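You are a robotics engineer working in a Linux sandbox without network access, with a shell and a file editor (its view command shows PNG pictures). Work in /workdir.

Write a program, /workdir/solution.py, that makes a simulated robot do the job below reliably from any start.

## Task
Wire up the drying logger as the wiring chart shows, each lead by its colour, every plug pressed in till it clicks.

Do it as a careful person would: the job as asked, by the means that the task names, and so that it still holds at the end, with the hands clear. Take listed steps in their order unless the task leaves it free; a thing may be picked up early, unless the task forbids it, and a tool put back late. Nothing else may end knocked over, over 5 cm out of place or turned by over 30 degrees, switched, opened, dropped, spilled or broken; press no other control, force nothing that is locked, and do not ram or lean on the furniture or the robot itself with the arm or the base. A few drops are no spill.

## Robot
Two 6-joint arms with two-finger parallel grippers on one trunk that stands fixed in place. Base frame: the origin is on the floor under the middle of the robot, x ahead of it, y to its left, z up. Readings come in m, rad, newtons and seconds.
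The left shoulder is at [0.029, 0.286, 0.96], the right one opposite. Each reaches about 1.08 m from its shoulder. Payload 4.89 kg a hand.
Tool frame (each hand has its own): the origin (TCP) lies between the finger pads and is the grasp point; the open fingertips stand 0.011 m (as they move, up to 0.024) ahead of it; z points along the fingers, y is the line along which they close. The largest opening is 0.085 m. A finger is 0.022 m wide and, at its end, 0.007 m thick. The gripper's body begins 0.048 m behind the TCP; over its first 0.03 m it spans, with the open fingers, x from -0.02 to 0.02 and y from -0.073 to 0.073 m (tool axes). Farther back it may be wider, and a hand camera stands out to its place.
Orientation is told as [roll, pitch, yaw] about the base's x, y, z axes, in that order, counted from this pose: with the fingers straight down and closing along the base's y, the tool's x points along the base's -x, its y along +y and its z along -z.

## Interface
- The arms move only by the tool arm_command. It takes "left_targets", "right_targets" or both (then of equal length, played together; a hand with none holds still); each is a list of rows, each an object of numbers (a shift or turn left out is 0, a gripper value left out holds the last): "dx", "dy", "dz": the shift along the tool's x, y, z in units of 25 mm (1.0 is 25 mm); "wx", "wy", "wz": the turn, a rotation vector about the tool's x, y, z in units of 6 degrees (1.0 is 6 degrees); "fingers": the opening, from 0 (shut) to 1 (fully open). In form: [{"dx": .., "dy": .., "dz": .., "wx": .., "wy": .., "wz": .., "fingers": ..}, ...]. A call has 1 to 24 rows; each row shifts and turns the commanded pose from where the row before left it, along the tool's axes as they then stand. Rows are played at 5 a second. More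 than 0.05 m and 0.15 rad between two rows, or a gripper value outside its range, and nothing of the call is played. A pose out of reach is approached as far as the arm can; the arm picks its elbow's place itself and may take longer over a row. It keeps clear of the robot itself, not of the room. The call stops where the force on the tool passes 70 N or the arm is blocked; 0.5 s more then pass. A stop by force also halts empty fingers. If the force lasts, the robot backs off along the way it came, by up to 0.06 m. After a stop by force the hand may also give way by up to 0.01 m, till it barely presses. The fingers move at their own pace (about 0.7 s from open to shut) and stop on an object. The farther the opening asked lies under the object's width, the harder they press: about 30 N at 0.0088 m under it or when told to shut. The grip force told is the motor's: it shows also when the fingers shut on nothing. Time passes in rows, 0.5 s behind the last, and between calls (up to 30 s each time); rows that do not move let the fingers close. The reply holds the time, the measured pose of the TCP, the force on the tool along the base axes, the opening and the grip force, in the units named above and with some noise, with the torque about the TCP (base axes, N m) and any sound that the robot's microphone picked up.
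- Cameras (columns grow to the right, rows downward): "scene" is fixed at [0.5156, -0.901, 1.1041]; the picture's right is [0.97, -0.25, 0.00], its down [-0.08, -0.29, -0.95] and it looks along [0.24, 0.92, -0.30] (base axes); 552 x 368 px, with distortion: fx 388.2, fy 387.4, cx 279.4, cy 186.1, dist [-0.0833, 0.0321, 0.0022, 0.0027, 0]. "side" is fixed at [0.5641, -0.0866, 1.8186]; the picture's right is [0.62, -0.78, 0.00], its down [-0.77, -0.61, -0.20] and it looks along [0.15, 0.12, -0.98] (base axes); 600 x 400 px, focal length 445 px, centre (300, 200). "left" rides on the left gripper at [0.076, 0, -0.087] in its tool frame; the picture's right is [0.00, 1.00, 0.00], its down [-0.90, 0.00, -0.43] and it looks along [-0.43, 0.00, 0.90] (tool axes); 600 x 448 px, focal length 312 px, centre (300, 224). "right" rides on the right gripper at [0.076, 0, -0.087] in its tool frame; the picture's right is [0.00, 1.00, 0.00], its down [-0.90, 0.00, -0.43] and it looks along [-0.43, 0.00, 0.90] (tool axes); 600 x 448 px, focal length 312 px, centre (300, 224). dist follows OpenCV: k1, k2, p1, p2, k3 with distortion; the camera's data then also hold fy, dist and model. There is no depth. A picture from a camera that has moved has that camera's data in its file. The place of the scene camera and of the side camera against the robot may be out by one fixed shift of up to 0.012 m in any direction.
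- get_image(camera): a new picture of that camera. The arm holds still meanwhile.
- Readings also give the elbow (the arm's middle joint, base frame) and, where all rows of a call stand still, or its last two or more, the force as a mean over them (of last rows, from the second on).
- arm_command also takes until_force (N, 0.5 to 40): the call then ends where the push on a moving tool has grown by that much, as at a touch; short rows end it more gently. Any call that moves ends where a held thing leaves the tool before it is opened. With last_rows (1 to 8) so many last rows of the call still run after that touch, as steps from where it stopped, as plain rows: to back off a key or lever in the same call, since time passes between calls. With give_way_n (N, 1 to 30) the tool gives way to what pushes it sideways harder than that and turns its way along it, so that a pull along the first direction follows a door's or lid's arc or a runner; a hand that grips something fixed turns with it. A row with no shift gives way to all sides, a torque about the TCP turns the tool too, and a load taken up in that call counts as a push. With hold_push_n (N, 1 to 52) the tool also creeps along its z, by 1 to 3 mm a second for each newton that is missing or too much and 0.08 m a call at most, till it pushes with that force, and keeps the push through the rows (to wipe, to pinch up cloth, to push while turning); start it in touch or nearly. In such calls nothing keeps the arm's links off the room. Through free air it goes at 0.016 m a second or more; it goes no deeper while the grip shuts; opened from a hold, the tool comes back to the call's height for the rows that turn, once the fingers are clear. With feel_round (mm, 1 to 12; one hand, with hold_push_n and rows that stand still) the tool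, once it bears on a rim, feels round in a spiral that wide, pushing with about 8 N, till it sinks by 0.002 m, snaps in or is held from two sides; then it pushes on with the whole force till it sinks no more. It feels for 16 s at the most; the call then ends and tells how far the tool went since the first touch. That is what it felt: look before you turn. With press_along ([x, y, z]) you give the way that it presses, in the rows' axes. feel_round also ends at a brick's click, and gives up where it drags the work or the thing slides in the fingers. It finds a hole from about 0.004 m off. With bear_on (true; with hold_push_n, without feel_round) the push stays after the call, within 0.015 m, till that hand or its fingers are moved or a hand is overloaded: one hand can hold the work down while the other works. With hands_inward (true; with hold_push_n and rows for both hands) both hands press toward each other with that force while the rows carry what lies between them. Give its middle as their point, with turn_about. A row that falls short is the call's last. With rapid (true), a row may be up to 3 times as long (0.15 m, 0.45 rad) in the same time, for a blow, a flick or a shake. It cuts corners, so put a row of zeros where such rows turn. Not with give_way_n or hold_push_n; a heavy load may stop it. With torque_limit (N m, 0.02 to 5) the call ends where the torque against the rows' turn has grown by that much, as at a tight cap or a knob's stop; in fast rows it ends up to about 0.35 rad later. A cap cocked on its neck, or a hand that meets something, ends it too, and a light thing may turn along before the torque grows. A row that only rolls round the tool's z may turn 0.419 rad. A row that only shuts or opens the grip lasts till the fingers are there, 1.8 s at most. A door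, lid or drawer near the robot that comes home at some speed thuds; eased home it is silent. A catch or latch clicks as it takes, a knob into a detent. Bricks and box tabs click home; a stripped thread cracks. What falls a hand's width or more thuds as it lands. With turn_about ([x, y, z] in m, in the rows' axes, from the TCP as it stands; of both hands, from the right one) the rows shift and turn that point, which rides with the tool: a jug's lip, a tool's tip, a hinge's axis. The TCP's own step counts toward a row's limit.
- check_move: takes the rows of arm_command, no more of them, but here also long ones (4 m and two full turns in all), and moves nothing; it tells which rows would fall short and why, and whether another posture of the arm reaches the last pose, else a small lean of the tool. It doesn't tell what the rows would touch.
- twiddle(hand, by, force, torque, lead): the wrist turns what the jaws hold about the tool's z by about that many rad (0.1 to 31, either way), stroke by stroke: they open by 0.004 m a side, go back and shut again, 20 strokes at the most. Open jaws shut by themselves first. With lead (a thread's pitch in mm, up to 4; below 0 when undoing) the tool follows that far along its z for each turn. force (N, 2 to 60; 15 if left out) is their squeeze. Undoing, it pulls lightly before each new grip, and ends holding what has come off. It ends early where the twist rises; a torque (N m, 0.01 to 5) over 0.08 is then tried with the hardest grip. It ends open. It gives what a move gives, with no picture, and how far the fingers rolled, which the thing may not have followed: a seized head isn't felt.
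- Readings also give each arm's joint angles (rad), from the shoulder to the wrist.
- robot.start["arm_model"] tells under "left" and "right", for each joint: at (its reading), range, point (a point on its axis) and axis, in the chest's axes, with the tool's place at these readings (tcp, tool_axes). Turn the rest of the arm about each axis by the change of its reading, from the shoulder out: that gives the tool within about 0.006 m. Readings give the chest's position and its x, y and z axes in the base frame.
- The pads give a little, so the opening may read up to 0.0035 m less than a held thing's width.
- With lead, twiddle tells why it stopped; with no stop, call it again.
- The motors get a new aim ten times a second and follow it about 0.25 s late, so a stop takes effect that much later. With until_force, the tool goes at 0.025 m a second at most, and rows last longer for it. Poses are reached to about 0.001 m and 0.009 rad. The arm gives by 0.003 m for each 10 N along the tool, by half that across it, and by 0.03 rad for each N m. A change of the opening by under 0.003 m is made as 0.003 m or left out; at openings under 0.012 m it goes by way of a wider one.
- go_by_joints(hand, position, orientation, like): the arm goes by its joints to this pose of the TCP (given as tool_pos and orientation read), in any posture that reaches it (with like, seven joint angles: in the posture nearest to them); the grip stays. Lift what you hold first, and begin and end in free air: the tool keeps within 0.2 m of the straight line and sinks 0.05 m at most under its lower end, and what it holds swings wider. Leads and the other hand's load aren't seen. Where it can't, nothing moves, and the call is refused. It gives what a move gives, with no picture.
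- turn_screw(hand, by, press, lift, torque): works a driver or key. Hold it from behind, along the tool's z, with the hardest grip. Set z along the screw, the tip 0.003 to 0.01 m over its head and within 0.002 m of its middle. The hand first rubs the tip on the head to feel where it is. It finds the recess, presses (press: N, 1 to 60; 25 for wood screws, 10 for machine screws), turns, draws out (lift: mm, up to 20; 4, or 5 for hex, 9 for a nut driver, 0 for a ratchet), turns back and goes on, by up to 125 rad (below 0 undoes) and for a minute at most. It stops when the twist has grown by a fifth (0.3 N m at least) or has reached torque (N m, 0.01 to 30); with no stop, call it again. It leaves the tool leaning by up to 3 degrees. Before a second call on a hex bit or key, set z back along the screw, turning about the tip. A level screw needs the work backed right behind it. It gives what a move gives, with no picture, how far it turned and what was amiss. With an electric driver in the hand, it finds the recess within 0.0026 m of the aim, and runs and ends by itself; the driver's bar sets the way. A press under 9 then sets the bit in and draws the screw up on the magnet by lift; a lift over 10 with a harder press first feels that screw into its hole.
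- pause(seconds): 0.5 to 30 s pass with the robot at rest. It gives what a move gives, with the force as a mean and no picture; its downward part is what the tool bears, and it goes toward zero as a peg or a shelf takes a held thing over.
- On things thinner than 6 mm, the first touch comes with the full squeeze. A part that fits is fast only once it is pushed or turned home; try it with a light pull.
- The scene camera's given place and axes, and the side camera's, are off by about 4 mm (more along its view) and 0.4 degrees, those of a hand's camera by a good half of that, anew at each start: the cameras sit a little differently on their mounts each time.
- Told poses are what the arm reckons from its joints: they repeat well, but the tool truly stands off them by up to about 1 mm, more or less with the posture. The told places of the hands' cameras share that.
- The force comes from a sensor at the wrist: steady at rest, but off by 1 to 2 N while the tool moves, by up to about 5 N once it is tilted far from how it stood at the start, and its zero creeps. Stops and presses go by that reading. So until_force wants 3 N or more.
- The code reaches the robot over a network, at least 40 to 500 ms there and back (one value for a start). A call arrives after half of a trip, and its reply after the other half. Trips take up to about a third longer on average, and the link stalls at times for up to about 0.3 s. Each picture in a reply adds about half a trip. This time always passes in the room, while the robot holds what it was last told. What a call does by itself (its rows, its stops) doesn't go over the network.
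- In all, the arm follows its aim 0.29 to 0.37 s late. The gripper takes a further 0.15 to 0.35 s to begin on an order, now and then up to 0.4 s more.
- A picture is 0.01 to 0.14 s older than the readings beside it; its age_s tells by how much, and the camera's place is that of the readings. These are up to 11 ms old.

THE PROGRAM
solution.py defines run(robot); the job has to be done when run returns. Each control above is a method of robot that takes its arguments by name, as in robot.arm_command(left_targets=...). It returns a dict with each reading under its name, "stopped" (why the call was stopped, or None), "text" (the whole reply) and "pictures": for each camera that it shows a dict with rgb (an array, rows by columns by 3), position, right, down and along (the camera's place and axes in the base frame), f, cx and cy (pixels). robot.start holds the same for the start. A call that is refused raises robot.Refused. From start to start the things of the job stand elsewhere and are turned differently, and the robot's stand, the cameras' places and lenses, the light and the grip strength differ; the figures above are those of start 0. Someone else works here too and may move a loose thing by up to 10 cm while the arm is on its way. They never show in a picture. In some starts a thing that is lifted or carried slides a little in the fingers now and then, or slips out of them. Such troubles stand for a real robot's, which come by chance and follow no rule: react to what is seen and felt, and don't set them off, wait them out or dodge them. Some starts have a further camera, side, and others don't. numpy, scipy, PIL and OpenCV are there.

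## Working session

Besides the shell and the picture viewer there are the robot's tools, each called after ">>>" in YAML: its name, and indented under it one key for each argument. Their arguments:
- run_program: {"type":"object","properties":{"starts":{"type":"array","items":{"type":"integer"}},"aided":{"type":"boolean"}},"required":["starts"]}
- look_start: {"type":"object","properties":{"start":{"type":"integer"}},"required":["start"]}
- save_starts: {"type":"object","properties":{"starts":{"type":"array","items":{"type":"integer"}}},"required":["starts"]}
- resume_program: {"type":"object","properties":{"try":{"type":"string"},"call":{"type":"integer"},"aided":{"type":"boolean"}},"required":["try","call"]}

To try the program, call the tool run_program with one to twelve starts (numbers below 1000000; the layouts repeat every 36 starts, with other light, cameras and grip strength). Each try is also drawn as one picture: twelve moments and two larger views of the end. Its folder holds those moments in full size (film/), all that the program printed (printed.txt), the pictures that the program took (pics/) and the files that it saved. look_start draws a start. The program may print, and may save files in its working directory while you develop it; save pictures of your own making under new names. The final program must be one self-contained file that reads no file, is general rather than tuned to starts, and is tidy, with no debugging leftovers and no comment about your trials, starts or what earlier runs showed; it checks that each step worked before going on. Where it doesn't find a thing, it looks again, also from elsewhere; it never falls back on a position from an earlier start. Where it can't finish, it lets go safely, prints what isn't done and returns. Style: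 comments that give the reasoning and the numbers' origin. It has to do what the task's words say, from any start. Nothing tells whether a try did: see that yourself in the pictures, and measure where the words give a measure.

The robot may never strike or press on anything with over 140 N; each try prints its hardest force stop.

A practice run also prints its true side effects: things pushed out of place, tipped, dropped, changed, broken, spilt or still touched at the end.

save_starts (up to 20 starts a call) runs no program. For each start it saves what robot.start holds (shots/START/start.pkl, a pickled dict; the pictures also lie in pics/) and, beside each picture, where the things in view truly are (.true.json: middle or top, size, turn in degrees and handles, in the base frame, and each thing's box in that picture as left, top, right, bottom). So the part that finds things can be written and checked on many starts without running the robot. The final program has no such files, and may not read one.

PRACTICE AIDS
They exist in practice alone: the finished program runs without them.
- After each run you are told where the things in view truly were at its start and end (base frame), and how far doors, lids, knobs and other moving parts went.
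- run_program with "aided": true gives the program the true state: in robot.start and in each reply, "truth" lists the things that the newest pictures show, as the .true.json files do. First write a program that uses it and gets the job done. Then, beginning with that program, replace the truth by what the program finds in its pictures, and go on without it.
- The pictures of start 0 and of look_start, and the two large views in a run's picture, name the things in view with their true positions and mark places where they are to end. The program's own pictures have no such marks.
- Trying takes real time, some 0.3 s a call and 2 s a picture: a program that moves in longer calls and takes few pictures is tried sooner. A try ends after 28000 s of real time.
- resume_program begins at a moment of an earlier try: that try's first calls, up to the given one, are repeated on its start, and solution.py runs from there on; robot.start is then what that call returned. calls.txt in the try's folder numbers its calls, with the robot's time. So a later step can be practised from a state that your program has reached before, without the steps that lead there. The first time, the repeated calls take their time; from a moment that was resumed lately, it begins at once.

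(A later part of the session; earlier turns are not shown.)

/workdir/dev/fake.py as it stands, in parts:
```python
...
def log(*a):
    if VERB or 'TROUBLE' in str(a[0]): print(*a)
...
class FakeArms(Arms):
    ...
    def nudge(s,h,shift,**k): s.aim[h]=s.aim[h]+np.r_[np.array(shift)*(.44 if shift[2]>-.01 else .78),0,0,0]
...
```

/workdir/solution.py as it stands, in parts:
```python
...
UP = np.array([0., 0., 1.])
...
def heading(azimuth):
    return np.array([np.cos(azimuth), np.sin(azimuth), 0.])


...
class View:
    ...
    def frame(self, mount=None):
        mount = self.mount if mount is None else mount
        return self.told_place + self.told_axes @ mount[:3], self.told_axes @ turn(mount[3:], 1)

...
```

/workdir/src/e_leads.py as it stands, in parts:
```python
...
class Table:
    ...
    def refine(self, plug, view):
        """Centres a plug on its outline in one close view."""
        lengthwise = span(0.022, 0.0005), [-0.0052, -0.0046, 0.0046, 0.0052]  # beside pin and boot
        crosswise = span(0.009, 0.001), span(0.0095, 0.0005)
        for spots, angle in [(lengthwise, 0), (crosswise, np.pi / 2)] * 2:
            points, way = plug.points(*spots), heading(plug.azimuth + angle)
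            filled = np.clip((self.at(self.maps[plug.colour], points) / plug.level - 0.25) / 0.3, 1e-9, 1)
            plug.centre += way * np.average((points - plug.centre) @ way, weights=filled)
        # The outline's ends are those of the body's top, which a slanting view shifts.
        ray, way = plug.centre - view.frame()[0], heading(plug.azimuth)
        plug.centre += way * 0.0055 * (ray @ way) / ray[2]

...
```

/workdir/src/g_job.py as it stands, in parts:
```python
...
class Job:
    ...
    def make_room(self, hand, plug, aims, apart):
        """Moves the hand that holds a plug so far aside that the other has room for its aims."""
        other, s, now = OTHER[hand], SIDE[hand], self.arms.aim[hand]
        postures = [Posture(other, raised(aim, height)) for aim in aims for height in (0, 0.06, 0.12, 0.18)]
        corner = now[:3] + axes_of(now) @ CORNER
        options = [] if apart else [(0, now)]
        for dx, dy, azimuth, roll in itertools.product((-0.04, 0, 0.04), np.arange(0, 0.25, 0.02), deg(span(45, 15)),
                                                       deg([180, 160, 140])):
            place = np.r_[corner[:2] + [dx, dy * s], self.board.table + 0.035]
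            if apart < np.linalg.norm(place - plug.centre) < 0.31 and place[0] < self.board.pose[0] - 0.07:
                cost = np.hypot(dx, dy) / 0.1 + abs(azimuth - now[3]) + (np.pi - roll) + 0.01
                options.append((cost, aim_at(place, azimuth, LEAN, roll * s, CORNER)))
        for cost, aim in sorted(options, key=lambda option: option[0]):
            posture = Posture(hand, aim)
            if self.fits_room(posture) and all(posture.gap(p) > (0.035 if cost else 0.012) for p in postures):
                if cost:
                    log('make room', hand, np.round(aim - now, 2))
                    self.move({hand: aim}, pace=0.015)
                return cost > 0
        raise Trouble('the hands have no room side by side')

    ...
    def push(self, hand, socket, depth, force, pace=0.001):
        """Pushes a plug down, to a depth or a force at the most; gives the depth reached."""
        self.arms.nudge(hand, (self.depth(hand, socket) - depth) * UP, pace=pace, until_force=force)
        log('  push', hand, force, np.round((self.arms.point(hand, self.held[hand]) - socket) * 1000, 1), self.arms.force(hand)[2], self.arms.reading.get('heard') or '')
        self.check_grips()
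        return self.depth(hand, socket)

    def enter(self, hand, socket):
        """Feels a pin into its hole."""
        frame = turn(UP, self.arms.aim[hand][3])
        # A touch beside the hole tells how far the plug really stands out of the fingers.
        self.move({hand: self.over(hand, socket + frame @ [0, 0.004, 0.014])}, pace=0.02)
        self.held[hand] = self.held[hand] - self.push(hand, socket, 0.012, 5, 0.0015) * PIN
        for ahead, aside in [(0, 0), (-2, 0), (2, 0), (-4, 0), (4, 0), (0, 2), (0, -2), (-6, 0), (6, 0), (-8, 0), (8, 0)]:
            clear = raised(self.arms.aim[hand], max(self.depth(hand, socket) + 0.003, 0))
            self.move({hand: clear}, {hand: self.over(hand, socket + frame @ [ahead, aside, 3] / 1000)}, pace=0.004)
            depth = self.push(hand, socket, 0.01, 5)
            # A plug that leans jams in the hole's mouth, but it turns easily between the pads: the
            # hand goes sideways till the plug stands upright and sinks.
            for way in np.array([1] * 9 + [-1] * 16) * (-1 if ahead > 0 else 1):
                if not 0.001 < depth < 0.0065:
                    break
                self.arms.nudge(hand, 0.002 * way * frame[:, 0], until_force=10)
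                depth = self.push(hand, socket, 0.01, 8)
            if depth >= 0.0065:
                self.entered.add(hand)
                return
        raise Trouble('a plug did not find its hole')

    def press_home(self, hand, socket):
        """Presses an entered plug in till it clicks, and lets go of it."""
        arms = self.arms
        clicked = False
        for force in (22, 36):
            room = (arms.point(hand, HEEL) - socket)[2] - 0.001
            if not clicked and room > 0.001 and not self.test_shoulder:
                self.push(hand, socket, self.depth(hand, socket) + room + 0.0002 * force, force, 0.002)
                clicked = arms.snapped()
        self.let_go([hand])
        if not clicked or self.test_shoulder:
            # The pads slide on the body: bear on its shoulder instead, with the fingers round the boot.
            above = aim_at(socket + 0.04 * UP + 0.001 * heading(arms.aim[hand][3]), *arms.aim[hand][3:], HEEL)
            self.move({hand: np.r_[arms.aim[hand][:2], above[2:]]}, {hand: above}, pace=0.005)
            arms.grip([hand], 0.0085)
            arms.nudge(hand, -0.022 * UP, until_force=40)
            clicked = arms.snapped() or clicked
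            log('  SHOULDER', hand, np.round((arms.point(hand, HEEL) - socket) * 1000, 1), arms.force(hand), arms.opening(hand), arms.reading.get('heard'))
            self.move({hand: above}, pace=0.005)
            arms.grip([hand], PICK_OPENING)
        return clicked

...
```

>>> run_program:
  starts: [62,71,38]
  aided: true

```text
start 62: the program ran to its end; ended at 287 s after 140 calls; force stops 0; side effects: none; picture: runs/015_start62/film.png
truly, at the start (base frame, m): green lead middle [0.677, 0.058, 0.743]; green plug middle [0.77, 0.131, 0.746], turned -66.0 degrees; green plug middle [0.793, 0.08, 0.746], turned -66.0 degrees; blue lead middle [0.701, 0.216, 0.743]; blue plug middle [0.781, 0.303, 0.746], turned -56.0 degrees; blue plug middle [0.812, 0.256, 0.746], turned -56.0 degrees; white lead middle [0.673, -0.059, 0.743]; white plug middle [0.754, 0.026, 0.746], turned -58.0 degrees; white plug middle [0.784, -0.021, 0.746], turned -58.0 degrees; yellow lead middle [0.684, -0.368, 0.743]; yellow plug middle [0.777, -0.312, 0.746], turned -69.0 degrees; yellow plug middle [0.795, -0.328, 0.746], turned -64.0 degrees; red lead middle [0.709, -0.239, 0.743]; red plug middle [0.809, -0.174, 0.746], turned -72.0 degrees; red plug middle [0.825, -0.227, 0.746], turned -71.0 degrees
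truly, at the end (base frame, m): green lead middle [0.678, 0.079, 0.743]; green plug middle [0.775, 0.133, 0.747], turned -82.0 degrees; green plug middle [0.801, 0.083, 0.747], turned -73.0 degrees; blue lead middle [0.701, 0.216, 0.743]; blue plug middle [0.781, 0.303, 0.746], turned -56.0 degrees; blue plug middle [0.812, 0.256, 0.746], turned -56.0 degrees; white lead middle [0.815, -0.046, 0.773]; white plug middle [0.707, 0.087, 0.747], turned 168.0 degrees; white plug middle [0.885, -0.16, 0.797], turned 94.0 degrees; yellow lead middle [0.684, -0.368, 0.743]; yellow plug middle [0.777, -0.312, 0.746], turned -69.0 degrees; yellow plug middle [0.795, -0.328, 0.746], turned -64.0 degrees; red lead middle [0.869, -0.211, 0.808]; red plug middle [0.885, -0.075, 0.801], turned 81.0 degrees; red plug middle [0.885, -0.35, 0.797], turned 99.0 degrees
plugged 4 {'blue': 0, 'green': 0, 'white': 1, 'red': 1, 'yellow': 0}

start 71: the program ran to its end; ended at 304 s after 148 calls; force stops 0; side effects: none; picture: runs/015_start71/film.png
truly, at the start (base frame, m): green lead middle [0.703, 0.14, 0.743]; green plug middle [0.801, 0.204, 0.747], turned -73.0 degrees; green plug middle [0.823, 0.15, 0.746], turned -72.0 degrees; blue lead middle [0.704, 0.21, 0.744]; blue plug middle [0.78, 0.299, 0.746], turned -53.0 degrees; blue plug middle [0.814, 0.255, 0.746], turned -55.0 degrees; white lead middle [0.689, 0.011, 0.743]; white plug middle [0.803, 0.041, 0.746], turned -89.0 degrees; white plug middle [0.804, -0.015, 0.746], turned -89.0 degrees; yellow lead middle [0.679, -0.353, 0.743]; yellow plug middle [0.793, -0.324, 0.746], turned -90.0 degrees; yellow plug middle [0.793, -0.38, 0.746], turned -90.0 degrees; red lead middle [0.658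, -0.203, 0.743]; red plug middle [0.74, -0.118, 0.746], turned -57.0 degrees; red plug middle [0.77, -0.165, 0.746], turned -57.0 degrees
truly, at the end (base frame, m): green lead middle [0.703, 0.14, 0.743]; green plug middle [0.801, 0.204, 0.747], turned -73.0 degrees; green plug middle [0.823, 0.15, 0.746], turned -72.0 degrees; blue lead middle [0.704, 0.21, 0.744]; blue plug middle [0.78, 0.299, 0.746], turned -53.0 degrees; blue plug middle [0.814, 0.255, 0.746], turned -55.0 degrees; white lead middle [0.859, -0.06, 0.799]; white plug middle [0.885, 0.039, 0.805], turned 81.0 degrees; white plug middle [0.885, -0.16, 0.801], turned 102.0 degrees; yellow lead middle [0.679, -0.353, 0.743]; yellow plug middle [0.793, -0.324, 0.746], turned -90.0 degrees; yellow plug middle [0.793, -0.38, 0.746], turned -90.0 degrees; red lead middle [0.863, -0.212, 0.812]; red plug middle [0.885, -0.075, 0.802], turned 79.0 degrees; red plug middle [0.885, -0.35, 0.797], turned 103.0 degrees
plugged 4 {'blue': 0, 'green': 0, 'white': 1, 'red': 1, 'yellow': 0}

start 38: the program ran to its end; ended at 280 s after 150 calls; force stops 0; side effects: none; picture: runs/015_start38/film.png
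truly, at the start (base frame, m): green lead middle [0.634, 0.134, 0.744]; green plug middle [0.752, 0.149, 0.747], turned -98.0 degrees; green plug middle [0.744, 0.091, 0.746], turned -97.0 degrees; blue lead middle [0.654, 0.268, 0.743]; blue plug middle [0.77, 0.287, 0.746], turned -95.0 degrees; blue plug middle [0.765, 0.231, 0.746], turned -95.0 degrees; white lead middle [0.711, 0.088, 0.743]; white plug middle [0.824, 0.055, 0.746], turned -120.0 degrees; white plug middle [0.796, 0.007, 0.746], turned -120.0 degrees; yellow lead middle [0.615, -0.272, 0.742]; yellow plug middle [0.733, -0.263, 0.746], turned -100.0 degrees; yellow plug middle [0.724, -0.318, 0.746], turned -100.0 degrees; red lead middle [0.614, -0.085, 0.742]; red plug middle [0.731, -0.098, 0.746], turned -110.0 degrees; red plug middle [0.712, -0.15, 0.746], turned -110.0 degrees
truly, at the end (base frame, m): green lead middle [0.634, 0.134, 0.744]; green plug middle [0.752, 0.149, 0.747], turned -98.0 degrees; green plug middle [0.744, 0.091, 0.747], turned -97.0 degrees; blue lead middle [0.859, 0.108, 0.8]; blue plug middle [0.885, 0.215, 0.797], turned 81.0 degrees; blue plug middle [0.885, 0.002, 0.806], turned 104.0 degrees; white lead middle [0.711, 0.088, 0.743]; white plug middle [0.824, 0.055, 0.746], turned -120.0 degrees; white plug middle [0.796, 0.006, 0.747], turned -120.0 degrees; yellow lead middle [0.866, -0.145, 0.797]; yellow plug middle [0.885, -0.037, 0.801], turned 78.0 degrees; yellow plug middle [0.885, -0.255, 0.797], turned 91.0 degrees; red lead middle [0.614, -0.085, 0.742]; red plug middle [0.731, -0.098, 0.746], turned -110.0 degrees; red plug middle [0.712, -0.15, 0.747], turned -110.0 degrees
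plugged 4 {'blue': 1, 'green': 0, 'white': 0, 'red': 0, 'yellow': 1}
```

```bash
cd /workdir && for f in runs/015_*; do echo == $f; sed 's/np.float64//g' $f/log.txt | cut -c1-420; done
```

```text
== runs/015_start38
board [0.8859 0.021  0.7405 0.0006] score 3.2851193 56 11
--- step at call 20, clock 29.2
plugs {'blue': [b(0.7704,0.2885)@-4, b(0.7654,0.2325)@-6], 'green': [g(0.7444,0.0915)@-8, g(0.7524,0.1505)@-8], 'white': [w(0.7979,0.0065)@-30, w(0.8259,0.0555)@-30], 'red': [r(0.7309,-0.0960)@-18, r(0.7119,-0.1485)@-20], 'yellow': [y(0.7334,-0.2620)@-8, y(0.7239,-0.3170)@-10]} covered ['white'] faults {'blue': {'r': 0.0, 'l': 0.0}, 'green': {'r': 0.0, 'l': 1.2}, 'red': {'l': 0.0, 'r': 0.0}, 'yellow': {'l': 0.0, 'r':
   [23] sight right b(0.7622,0.2321)@-6 crowd 0 score 0.93/0.56 err [-0.9  0.8] -1 90
pick right b(0.7622,0.2321)@-6 floor 0.8
make room right [ 0.   -0.08  0.01  0.37  0.    0.  ]
   [32] sight left b(0.7681,0.2853)@16 crowd 0 score 0.85/0.57 err [-0.7  1.1] 0 90
make room right [ 0.   -0.04  0.    0.    0.    0.  ]
   [35] sight left b(0.7682,0.2823)@30 crowd 0 score 0.85/0.61 err [-0.7  0.8] 0 90
make room right [ 0.04 -0.06  0.    0.    0.    0.  ]
   [38] sight left b(0.7684,0.2768)@50 crowd 0 score 0.86/0.68 err [-0.7 -0.1] -1 90
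make room right [ 0.   -0.05 -0.    0.26  0.    0.35]
   [41] sight left b(0.7672,0.2723)@60 crowd 0 score 0.83/0.73 err [-1.3  0.3] -1 90
pick left b(0.7672,0.2723)@60 floor -0.2
   [50] inhand right along 1.7 across 1.1 side -0.2 tilt 1 103.0
ring right [-0.   0.1  0. ]
   [51] inhand left along 2.4 across 0.7 side -1.8 tilt 1 81.0
ring left [-0.5  0.3  0. ]
  push right 5 [-1.5  3.9  0.8] 0.8 
  push right 5 [ 0.1 -0.2 -4.1] 1.0 
  push right 8 [ 2.   0.  -6.5] 7.1 
  push right 8 [ 2.9  0.2 -6.7] 12.1 
  push left 5 [1.1 4.3 0.7] 0.7 
  push left 5 [ 0.5 -0.1 -5.1] 1.1 
  push left 8 [ 1.6 -0.5 -7.4] 5.0 
  SHOULDER right [ 0.9  0.2 32.4] [-0.7 -1.7 22.2] 0.0076 None
NO CLICK right
  SHOULDER left [ 1.8 -0.8 26.6] [-1.7  0.2 17.8] 0.0072 snap
--- step at call 83, clock 148.8
plugs {'green': [g(0.7439,0.0915)@-8, g(0.7524,0.1505)@-6], 'white': [w(0.7979,0.0060)@-30, w(0.8259,0.0550)@-30], 'red': [r(0.7119,-0.1485)@-20, r(0.7309,-0.0960)@-18], 'yellow': [y(0.7329,-0.2620)@-10, y(0.7239,-0.3170)@-10]} covered ['white'] faults {'green': {'r': 0.0, 'l': 1.2}, 'red': {'l': 0.0, 'r': 0.0}, 'yellow': {'l': 0.0, 'r': 0.0}}
   [86] sight left y(0.7304,-0.2611)@-10 crowd 0 score 0.91/0.58 err [-0.9  1.4] 0 90
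pick left y(0.7304,-0.2611)@-10 floor -0.2
make room left [ 0.    0.08  0.01 -0.09  0.    0.  ]
   [95] sight right y(0.7218,-0.3151)@-20 crowd 0 score 0.90/0.61 err [-0.7  0.9] 2 90
make room left [0.   0.04 0.   0.   0.   0.  ]
   [98] sight right y(0.7217,-0.3141)@-30 crowd 0 score 0.90/0.61 err [-0.1  1. ] 1 90
make room left [0.04 0.04 0.   0.   0.   0.  ]
   [101] sight right y(0.7219,-0.3101)@-50 crowd 0 score 0.91/0.61 err [-0.9  1. ] 0 90
make room left [ 0.    0.05 -0.   -0.26  0.   -0.35]
   [104] sight right y(0.7212,-0.3069)@-60 crowd 0 score 0.93/0.61 err [-1.9  1.3] 0 90
make room left [0.   0.04 0.   0.   0.   0.  ]
   [107] sight right y(0.7194,-0.2977)@-70 crowd 0 score 0.92/0.61 err [-1.   1.4] 1 90
pick right y(0.7194,-0.2977)@-70 floor 0.6
   [116] inhand left along 1.9 across 0.8 side -1.0 tilt 1 81.0
ring left [-0.2  0.   0. ]
   [117] inhand right along 1.6 across -0.2 side -0.5 tilt 1 95.0
ring right [ 0.2 -0.5  0. ]
  push left 5 [0.9 3.9 0.5] 0.5 
  push left 5 [ 0.1 -0.4 -7.7] 0.8 
  push right 5 [-1.   4.4  1. ] 0.7 
  push right 5 [-0.4 -0.1 -1.1] 0.1 
  push right 8 [ 2.2 -0.1 -0.7] 0.3 
  push right 5 [-1.7 -0.3 -0.2] 0.7 
  push right 5 [ 2.1  0.3 -4.4] 0.4 
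  push right 8 [ 0.5  0.2 -7.6] 5.3 
  SHOULDER left [ 0.6 -0.7 27. ] [-0.2  1.2 13.5] 0.0072 snap
  SHOULDER right [ 1.5  0.  27.4] [ 0.4 -0.1 19.9] 0.0076 snap
plugged 4 {'blue': 1, 'green': 0, 'white': 0, 'red': 0, 'yellow': 1} 279.8
== runs/015_start62
board [ 0.8847  0.0203  0.7395 -0.0003] score 3.415739 66 11
--- step at call 20, clock 31.8
plugs {'blue': [b(0.8112,0.2558)@32, b(0.7797,0.3023)@34], 'green': [g(0.7912,0.0793)@22, g(0.7687,0.1303)@24], 'white': [w(0.7842,-0.0197)@32, w(0.7527,0.0248)@32], 'red': [r(0.8217,-0.2277)@18, r(0.8087,-0.1742)@18], 'yellow': [y(0.7757,-0.3132)@20, y(0.7947,-0.3287)@26]} covered [] faults {'blue': {'r': 1.0, 'l': 0.0}, 'green': {'r': 1.0, 'l': 0.0}, 'white': {'l': 0.0, 'r': 0.0}, 'red': {'l': 0.0, 'r': 0.0}, 'yell
   [23] sight left r(0.8055,-0.1756)@18 crowd 0 score 0.88/0.95 err [-1.8 -0.4] 0 90
pick left r(0.8055,-0.1756)@18 floor 0.1
make room left [-0.    0.09  0.01 -0.58  0.    0.  ]
   [32] sight right r(0.8226,-0.2236)@-14 crowd 0 score 0.94/1.03 err [-1.6  0.6] 0 90
make room left [ 0.    0.04  0.   -0.    0.    0.  ]
   [35] sight right r(0.8223,-0.2217)@-26 crowd 0 score 0.93/1.02 err [-2.3  0.6] -1 90
make room left [ 0.    0.01 -0.   -0.26  0.   -0.35]
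   [38] sight right r(0.8221,-0.2216)@-26 crowd 0 score 0.91/0.97 err [-2.5  0.4] 0 90
pick right r(0.8221,-0.2216)@-26 floor 0.7
   [47] inhand left along 1.2 across -0.2 side 1.3 tilt 1 80.0
ring left [-0.1 -0.4  0. ]
   [48] inhand right along 1.0 across 0.2 side -0.3 tilt 1 96.0
ring right [0.4 0.3 0. ]
  push left 5 [0.5 3.4 1.2] 4.8 
  push left 5 [ 0.2 -0.8 -4.2] 5.7 
  push left 8 [ 1.  -0.9 -7.2] 8.0 
  push right 5 [-1.   3.6  1.9] -1.4 
  push right 5 [-0.1  0.2 -4.7] -1.0 
  push right 8 [ 1.7  0.5 -6.6] 3.9 
  SHOULDER left [ 1.1  0.  26.4] [ 0.6  0.5 15.4] 0.012 snap
  SHOULDER right [ 1.1 -0.1 27.3] [-5.6 -2.2 19.5] 0.0135 snap
--- step at call 78, clock 154.2
plugs {'blue': [b(0.8112,0.2558)@32, b(0.7802,0.3023)@34], 'green': [g(0.7917,0.0793)@22, g(0.7677,0.1298)@24], 'white': [w(0.7842,-0.0197)@34, w(0.7527,0.0248)@32], 'yellow': [y(0.7757,-0.3132)@20, y(0.7947,-0.3287)@24]} covered [] faults {'blue': {'r': 1.0, 'l': 0.0}, 'green': {'r': 1.0, 'l': 0.0}, 'white': {'l': 0.0, 'r': 0.0}, 'yellow': {'l': 2.7, 'r': 1.2}}
   [81] sight left w(0.7508,0.0241)@34 crowd 0 score 0.95/1.42 err [-1.7  0.1] 2 90
pick left w(0.7508,0.0241)@34 floor 0.4
make room left [-0.    0.08  0.01 -0.59  0.    0.  ]
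   [90] sight right w(0.7825,-0.0173)@-4 crowd 0 score 0.95/1.53 err [-1.6  0.5] 0 90
make room left [0.   0.06 0.   0.   0.   0.  ]
   [93] sight right w(0.7821,-0.0157)@-14 crowd 0 score 0.98/1.47 err [-2.3  1.3] 0 90
make room left [0.   0.04 0.   0.   0.   0.  ]
   [96] sight right w(0.7748,-0.0145)@-22 crowd 0 score 0.98/1.46 err [-1.6  0.2] 0 90
make room left [ 0.    0.01 -0.   -0.26  0.   -0.35]
   [99] sight right w(0.7739,-0.0145)@-22 crowd 0 score 0.94/1.39 err [-1.4  0.2] 0 90
pick right w(0.7739,-0.0145)@-22 floor 0.8
   [108] inhand left along 1.7 across 0.1 side 0.4 tilt 1 85.0
ring left [-0.  -0.2  0. ]
   [109] inhand right along 1.9 across -0.2 side 0.1 tilt 0 96.0
ring right [0.1 0.4 0. ]
  push left 5 [0.6 3.8 1.4] 4.8 
  push left 5 [ 0.1 -1.1 -3.5] 4.0 
  push left 8 [ 2.4 -0.8 -4.3] 11.3 
  push left 8 [ 4.1 -1.2 -6.5] 3.6 
  push right 5 [-0.6  4.2  1.7] -0.7 
  push right 5 [ 0.3 -0.4 -3.8] -0.4 
  push right 8 [ 1.6  0.  -7.2] 2.3 
  SHOULDER left [ 0.8 -0.6 18.2] [ 1.5 -0.9  5.6] 0.0129 None
NO CLICK left
  SHOULDER right [ 1.1 -0.3 27.1] [-3.1 -3.1 18.4] 0.0087 snap
   [138] 280.5 stopped  heard thud 0.024 0.0237
plugged 4 {'blue': 0, 'green': 0, 'white': 1, 'red': 1, 'yellow': 0} 286.4
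== runs/015_start71
board [0.8848 0.0197 0.7403 0.001 ] score 3.3117461 71 11
--- step at call 20, clock 32.5
plugs {'blue': [b(0.8143,0.2537)@34, b(0.7793,0.2977)@38], 'green': [g(0.8223,0.1482)@16, g(0.8003,0.2027)@18], 'white': [w(0.8048,-0.0138)@2, w(0.8028,0.0392)@2], 'red': [r(0.7693,-0.1658)@32, r(0.7393,-0.1183)@34], 'yellow': [y(0.7928,-0.3253)@0, y(0.7938,-0.3813)@0]} covered ['blue', 'green'] faults {'white': {'r': 0.0, 'l': 0.0}, 'red': {'l': 0.0, 'r': 0.0}, 'yellow': {'l': 1.0, 'r': 0.0}}
   [23] sight right w(0.8014,-0.0143)@0 crowd 0 score 0.86/0.92 err [-0.6  0.8] -1 90
pick right w(0.8014,-0.0143)@0 floor 0.2
make room right [ 0.   -0.12  0.01  0.    0.    0.  ]
   [32] sight left w(0.8024,0.0373)@26 crowd 0 score 0.78/0.77 err [-1.1 -0.4] 1 90
make room right [ 0.   -0.05 -0.    0.26  0.    0.35]
   [35] sight left w(0.8020,0.0355)@38 crowd 0 score 0.80/0.91 err [-1.1 -0.8] 2 90
make room right [ 0.   -0.06  0.    0.    0.    0.  ]
   [38] sight left w(0.8002,0.0304)@54 crowd 0 score 0.78/0.94 err [-1.1 -0.1] 1 90
make room right [ 0.   -0.01 -0.    0.26  0.    0.35]
   [41] sight left w(0.7997,0.0296)@54 crowd 0 score 0.85/1.06 err [-2.  -0.2] 1 90
pick left w(0.7997,0.0296)@54 floor -0.2
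   [50] inhand right along 1.4 across 0.0 side -1.1 tilt 1 103.0
ring right [-0.2  0.   0. ]
   [51] inhand left along 1.1 across -0.8 side -0.1 tilt 0 84.0
ring left [-0.4 -0.4  0. ]
  push right 5 [-0.5  3.8  0.3] 0.1 
  push right 5 [ 0.   1.2 -6. ] -2.0 
  push right 8 [ 2.2  1.3 -6. ] 2.9 
  push right 8 [ 4.1  1.2 -6.6] 9.1 
  push left 5 [0.4 4.3 0.3] 0.1 
  push left 5 [ 0.2  0.2 -2.1] -1.3 
  push left 8 [ 2.4 -0.2 -6.5] 6.2 
  SHOULDER right [ 1.1  0.8 31. ] [-5.6 -0.4 20.7] 0.0073 None
NO CLICK right
  SHOULDER left [ 0.9  0.  30.2] [-6.1  4.2 26.6] 0.0077 None
NO CLICK left
--- step at call 83, clock 162.7
plugs {'blue': [b(0.8143,0.2537)@34, b(0.7798,0.2977)@38], 'green': [g(0.8223,0.1482)@16, g(0.8003,0.2027)@18], 'red': [r(0.7393,-0.1188)@34, r(0.7693,-0.1658)@32], 'yellow': [y(0.7928,-0.3253)@0, y(0.7928,-0.3813)@-2]} covered ['blue', 'green'] faults {'red': {'l': 0.0, 'r': 0.0}, 'yellow': {'l': 1.0, 'r': 0.0}}
   [86] sight left r(0.7365,-0.1204)@32 crowd 0 score 0.97/0.63 err [-2.2 -0.1] -1 90
pick left r(0.7365,-0.1204)@32 floor -0.1
make room left [-0.    0.1   0.01 -0.56  0.    0.  ]
   [95] sight right r(0.7683,-0.1618)@-10 crowd 0 score 0.89/0.63 err [-1.7 -0.4] 0 90
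make room left [ 0.    0.02  0.   -0.26  0.    0.  ]
   [98] sight right r(0.7678,-0.1592)@-22 crowd 0 score 0.91/0.62 err [-1.6  0.4] 0 90
make room left [ 0.    0.01 -0.   -0.26  0.   -0.35]
   [101] sight right r(0.7674,-0.1592)@-22 crowd 0 score 0.95/0.64 err [-2.   0.3] 0 90
pick right r(0.7674,-0.1592)@-22 floor 0.3
   [110] inhand left along 2.0 across -1.1 side 0.5 tilt 1 81.0
ring left [-0.6 -0.3  0. ]
   [111] inhand right along 1.8 across 0.6 side -0.3 tilt 0 96.0
ring right [0.  0.1 0. ]
  push left 5 [0.4 4.  0. ] 0.7 
  push left 5 [ 0.4 -0.2 -7.4] 3.8 
  push right 5 [-1.   3.8  1.5] 0.5 
  push right 5 [ 0.1  0.7 -5.2] 0.3 
  push right 8 [ 2.3  0.8 -5.6] 5.2 
  push right 8 [ 4.3  1.2 -6.1] 10.9 
  push right 8 [ 4.3  1.2 -6.2] 0.1 
  push right 8 [ 4.1  1.3 -6.2] 7.2 
  push right 8 [ 4.9  1.1 -6.5] 12.6 
  push right 8 [ 7.   1.9 -8.1] 15.8 
  SHOULDER left [ 1.6 -0.2 28. ] [-2.4  2.3 14.3] 0.0077 snap
  SHOULDER right [ 6.   0.9 18.2] [-2.1  1.5 15.9] 0.0128 snap
plugged 4 {'blue': 0, 'green': 0, 'white': 1, 'red': 1, 'yellow': 0} 302.9
```

```bash
cd /workdir && python - <<'EOF'
p='src/g_job.py'; s=open(p).read()
s=s.replace(" and not self.test_shoulder:",":").replace("if not clicked or self.test_shoulder:","if not clicked:")
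s=s.replace('''            depth = self.push(hand, socket, 0.01, 5)
            # A plug that leans jams in the hole's mouth, but it turns easily between the pads: the
            # hand goes sideways till the plug stands upright and sinks.
            for way in np.array([1] * 9 + [-1] * 16) * (-1 if ahead > 0 else 1):
                if not 0.001 < depth < 0.0065:
                    break
                self.arms.nudge(hand, 0.002 * way * frame[:, 0], until_force=10)
                depth = self.push(hand, socket, 0.01, 8)
            if depth >= 0.0065:
''','''            depth = self.push(hand, socket, 0.01, 5)
            # A plug that leans jams in the hole's mouth, but it turns easily between the pads: the
            # hand goes sideways till the plug stands upright and sinks.
            for way in np.array([0] * 2 + [1] * 9 + [-1] * 16) * (-1 if ahead > 0 else 1):
                if not 0.0008 < depth < 0.006:
                    break
                if way:
                    log('  rock', way)
                    self.arms.nudge(hand, 0.002 * way * frame[:, 0], until_force=10)
                depth = self.push(hand, socket, 0.011, 11)
            if depth >= 0.006:
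''')
s=s.replace("for force in (22, 36):","for force in (20, 30, 40):")
s=s.replace("socket + 0.04 * UP + 0.001 * heading(arms.aim[hand][3])","socket + 0.04 * UP - 0.0005 * heading(arms.aim[hand][3])")
s=s.replace("cost = np.hypot(dx, dy) / 0.1 + abs(azimuth - now[3]) + (np.pi - roll) + 0.01","cost = np.hypot(dx, dy) / 0.1 + 0.25 * abs(azimuth - now[3]) + 0.15 * (np.pi - roll) + 0.01")
open(p,'w').write(s)
p='src/e_leads.py'; s=open(p).read()
s=s.replace("way * 0.0055 *","way * 0.003 *")
open(p,'w').write(s)
EOF
python dev/fake.py 0 | tail; cat src/*.py dev/aided.py > solution.py && python -c "exec(open('solution.py').read())"
```

```text
TROUBLE yellow a yellow plug lies badly
TROUBLE yellow a yellow plug lies badly
TROUBLE yellow a yellow plug lies badly
TROUBLE yellow a yellow plug lies badly
TROUBLE yellow a yellow plug lies badly
30 wired 8 shifts 0 lay 0 gap (np.float64(0.021), 'pick<take_second<wire<<lambda>')
[   1.111 1584.333]
('travel<do<<module>', 'left', 'reach') 1
('travel<overview<do', 'left', 'reach') 1
('travel<make_way<take_first', 'left', 'reach') 2
```

```bash
cd /workdir && ls && wc -l src/*.py dev/aided.py && cat src/a_head.py src/b_motion.py src/c_camera.py
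```

```text
dev
log.txt
pics
runs
shots
solution.py
src
start0
v
   13 src/a_head.py
  170 src/b_motion.py
   60 src/c_camera.py
   91 src/d_board.py
  180 src/e_leads.py
  529 src/g_job.py
   57 dev/aided.py
 1100 total
import itertools

import cv2
import numpy as np
from scipy import ndimage
from scipy.optimize import least_squares
from scipy.spatial.transform import Rotation

SIDE = {'left': 1, 'right': -1}
OTHER = {'left': 'right', 'right': 'left'}
UP = np.array([0., 0., 1.])
deg = np.radians


# ---------------------------------------------------------------- arms

FINGERS_DOWN = np.diag([-1., 1., -1.])
FULL_OPENING = 0.085
ROLL_LIMIT = 3.054  # the last joint's range, from the arm model


def turn(axis, angle):
    return cv2.Rodrigues(np.multiply(axis, angle, dtype=float))[0]


def heading(azimuth):
    return np.array([np.cos(azimuth), np.sin(azimuth), 0.])


def wrap(angle):
    return (angle + np.pi) % (2 * np.pi) - np.pi


def axes_of(aim):
    """Tool axes of an aim [x, y, z, azimuth, lean, roll].

    The fingers lean from straight down toward the azimuth. At roll 0 the camera rides under the
    leaning hand, at roll +-pi on top of it. Aims are interpolated number by number, so the sign
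    of the roll decides which way round the wrist goes.
    """
    azimuth, lean, roll = aim[3:]
    return turn(UP, azimuth) @ turn([0, -1, 0], lean) @ FINGERS_DOWN @ turn(UP, roll)


def aim_at(place, azimuth, lean, roll, point=(0., 0., 0.)):
    """The aim that puts a point given in tool axes at a place."""
    aim = np.r_[place, azimuth, lean, roll].astype(float)
    aim[:3] -= axes_of(aim) @ point
    return aim


def raised(aim, height):
    return aim + [0, 0, height, 0, 0, 0]


class Posture:
    """Where the links of an arm are at an aim, in closed form; lengths from the arm model."""

    def __init__(self, hand, aim):
        mirror = np.array([1., SIDE[hand], 1.])
        aim = aim * np.r_[mirror, SIDE[hand], 1, SIDE[hand]]  # the right arm mirrors the left
        tcp, (x, y, z) = aim[:3], axes_of(aim).T
        shoulder = np.array([0.06, 0.42, 0.96])
        wrist = tcp - 0.242 * z
        dx, dy = (wrist - shoulder)[:2]
        plane = np.arctan2(dy, dx) + np.arcsin(0.134 / np.hypot(dx, dy))
        outward = heading(plane + np.pi / 2)
        link = np.cross(z, outward)
        self.bend = np.linalg.norm(link)  # 0 at the wrist's singularity
        link /= self.bend
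        unrolled = axes_of(aim * [1, 1, 1, 1, 1, 0])[:, 1]
        self.roll = np.arctan2(-unrolled @ link, unrolled @ np.cross(link, z)) - aim[5]
        knuckle = wrist - 0.1 * link
        forearm = knuckle + 0.127 * outward
        self.stretch = np.linalg.norm(forearm - shoulder)
        way = (forearm - shoulder) / self.stretch
        along = min(0.425, (0.425 ** 2 - 0.392 ** 2 + self.stretch ** 2) / (2 * self.stretch))
        elbow = shoulder + along * way + np.sqrt(0.425 ** 2 - along ** 2) * np.cross(way, outward)
        # Balls that cover the hand (opened a third) and the arm; radii estimated from pictures.
        balls = [(tcp + 0.004 * z, 0.03), (tcp - 0.05 * z, 0.05), (tcp - 0.1 * z, 0.05),
                 (tcp + 0.085 * x - 0.098 * z, 0.034), (tcp + 0.05 * x - 0.11 * z, 0.025),
                 (tcp - 0.15 * z, 0.045), (tcp - 0.2 * z, 0.045), (wrist - 0.015 * z, 0.058),
                 (wrist - 0.05 * link, 0.048), (knuckle - 0.015 * link, 0.058),
                 (knuckle + 0.06 * outward, 0.048), (forearm - 0.015 * outward, 0.058)]
        balls += [(forearm + k * (elbow - forearm), 0.055) for k in np.linspace(0.15, 1, 6)]
        self.centres = np.array([centre for centre, _ in balls]) * mirror
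        self.radii = np.array([radius for _, radius in balls])

    def reachable(self):
        return self.stretch < 0.805 and self.bend > 0.3 and abs(self.roll) < ROLL_LIMIT - 0.02

    def gap(self, other):
        apart = np.linalg.norm(self.centres[:, None] - other.centres[None], axis=2)
        return (apart - self.radii[:, None] - other.radii[None]).min()


class Arms:
    """Moves the two hands along aims and keeps the newest readings."""

    def __init__(self, robot):
        self.robot = robot
        self.reading = robot.start
        self.aim = {}
        for hand in SIDE:  # the hands start with their fingers down
            place, axes = self.pose(hand)
            self.aim[hand] = np.r_[place, np.arctan2(-axes[0, 1], axes[1, 1]), 0, 0]

    def pose(self, hand):
        told = Rotation.from_euler('xyz', self.reading[hand + '_orientation']).as_matrix()
        return np.array(self.reading[hand + '_tool_pos']), told @ FINGERS_DOWN

    def point(self, hand, in_tool):
        place, axes = self.pose(hand)
        return place + axes @ in_tool

    def force(self, hand):
        return np.array(self.reading[hand + '_ft_force'])

    def opening(self, hand):
        return self.reading[hand + '_gripper_width']

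    def snapped(self):
        return any(sound in str(self.reading.get('heard')) for sound in ('snap', 'click'))

    def path(self, legs, pace=0.04):
        """Both hands' aims, row by row, through legs; a leg is {hand: aim}, pace a row's length."""
        steps = [dict(self.aim)]
        for leg in legs:
            start = steps[-1]
            change = {hand: leg.get(hand, aim) - aim for hand, aim in start.items()}
            count = int(np.ceil(max(max(np.linalg.norm(c[:3]) / pace, np.abs(c[3:]).sum() / 0.13)
                                    for c in change.values())))
            steps += [{hand: start[hand] + change[hand] * k / count for hand in SIDE} for k in range(1, count + 1)]
        return steps

    def go(self, *legs, pace=0.04, fingers=None, **options):
        """Goes through legs and tells whether it got to their end.

        The rows start from the measured pose, which takes out what earlier moves left over.
        """
        steps = self.path(legs, pace)
        rows = {hand: [] for hand in SIDE if any(hand in leg for leg in legs)}
        poses = {hand: self.pose(hand) for hand in rows}
        for step in steps[1:] or steps:
            spins = {hand: Rotation.from_matrix(poses[hand][1].T @ axes_of(step[hand])).as_rotvec() for hand in rows}
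            shifts = {hand: step[hand][:3] - poses[hand][0] for hand in rows}
            parts = 1 + int(max(max(np.linalg.norm(shifts[h]) / 0.049, np.linalg.norm(spins[h]) / 0.148) for h in rows))
            for hand, _ in itertools.product(rows, range(parts)):
                place, axes = poses[hand]
                rows[hand].append(row_of(axes.T @ shifts[hand] / parts, spins[hand] / parts, fingers))
                poses[hand] = place + shifts[hand] / parts, axes @ turn(spins[hand], 1 / parts)
        done = self.play(rows, **options)
        self.aim = steps[-1] if done else min(steps, key=self.distance)
        return done

    def distance(self, aims):
        return sum(np.linalg.norm(aim[:3] - self.pose(hand)[0]) + 0.1 * np.linalg.norm(axes_of(aim) - self.pose(hand)[1])
                   for hand, aim in aims.items())

    def nudge(self, hand, shift, pace=0.002, **options):
        """Shifts the commanded pose, so that a push which the tool has built up stays."""
        count = 1 + int(np.linalg.norm(shift) / pace)
        done = self.play({hand: [row_of(self.pose(hand)[1].T @ shift / count, np.zeros(3))] * count}, **options)
        self.aim[hand] = np.r_[self.pose(hand)[0], self.aim[hand][3:]]
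        return done

    def grip(self, hands, opening):
        self.play({hand: [{'fingers': opening / FULL_OPENING}] for hand in hands})

    def play(self, rows, **options):
        for first in range(0, len(next(iter(rows.values()))), 24):
            part = {hand + '_targets': some[first:first + 24] for hand, some in rows.items()}
            self.reading = self.robot.arm_command(**part, **options)
            if self.reading['stopped']:
                return False
        return True


def row_of(shift, spin, opening=None):
    row = dict(zip(('dx', 'dy', 'dz', 'wx', 'wy', 'wz'), map(float, np.r_[shift / 0.025, spin / deg(6)])))
    if opening is not None:
        row['fingers'] = opening / FULL_OPENING
    return row

# ---------------------------------------------------------------- pictures

class View:
    """One picture of a hand camera. `mount` is the camera's misfit: shift and turn in its axes."""

    def __init__(self, hand, picture, pose, mount):
        self.hand, self.pose, self.mount = hand, pose, mount
        self.rgb = picture['rgb'].astype(np.float32)
        self.told_place = np.array(picture['position'])
        self.told_axes = np.c_[picture['right'], picture['down'], picture['along']]
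        self.focal, self.centre = picture['f'], np.array([picture['cx'], picture['cy']]) - 0.5

    def frame(self, mount=None):
        mount = self.mount if mount is None else mount
        return self.told_place + self.told_axes @ mount[:3], self.told_axes @ turn(mount[3:], 1)

    def project(self, points, mount=None):
        place, axes = self.frame(mount)
        local = (points - place) @ axes
        return self.centre + self.focal * local[..., :2] / np.maximum(local[..., 2:], 1e-3)

    def ray(self, pixel):
        way = self.frame()[1] @ np.r_[(pixel - self.centre) / self.focal, 1]
        return way / np.linalg.norm(way)

    def sample(self, points, image=None):
        """The picture's values at a grid of points in space, and where they are in view."""
        pixels = self.project(points).astype(np.float32)
        image = self.rgb if image is None else image
        values = cv2.remap(image, pixels[..., 0], pixels[..., 1], cv2.INTER_LINEAR,
                           borderMode=cv2.BORDER_REPLICATE)
        inside = ((pixels > 1) & (pixels < np.array(image.shape[1::-1]) - 2)).all(axis=-1)
        return values, inside

    def behind_hand(self, points):
        """Where the own gripper hides points; its outline at PICK_OPENING, read off a picture."""
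        across, down = np.moveaxis((self.project(points) - self.centre) / self.focal, -1, 0)
        return down > np.interp(np.abs(across), [0.19, 0.27, 0.55, 1.1], [0.06, 0.25, 0.26, 0.78])


def grid(origin, rows, columns, down=(1., 0., 0.), across=(0., 1., 0.)):
    return (np.asarray(origin) + np.multiply.outer(rows, down)[:, None]
            + np.multiply.outer(columns, across)[None])


def span(half, step):
    return np.arange(-round(half / step), round(half / step) + 1) * step


def peak(scores):
    """Row and column of the highest score, to a fraction of a cell, and that score."""
    cell = np.array(np.unravel_index(scores.argmax(), scores.shape))
    fine = cell.astype(float)
    for axis, step in enumerate(np.eye(2, dtype=int)):
        if 0 < cell[axis] < scores.shape[axis] - 1:
            before, at, after = (scores[tuple(cell + k * step)] for k in (-1, 0, 1))
            fine[axis] += 0.5 * (before - after) / min(before - 2 * at + after, -1e-9)
    return fine, scores.max()
```

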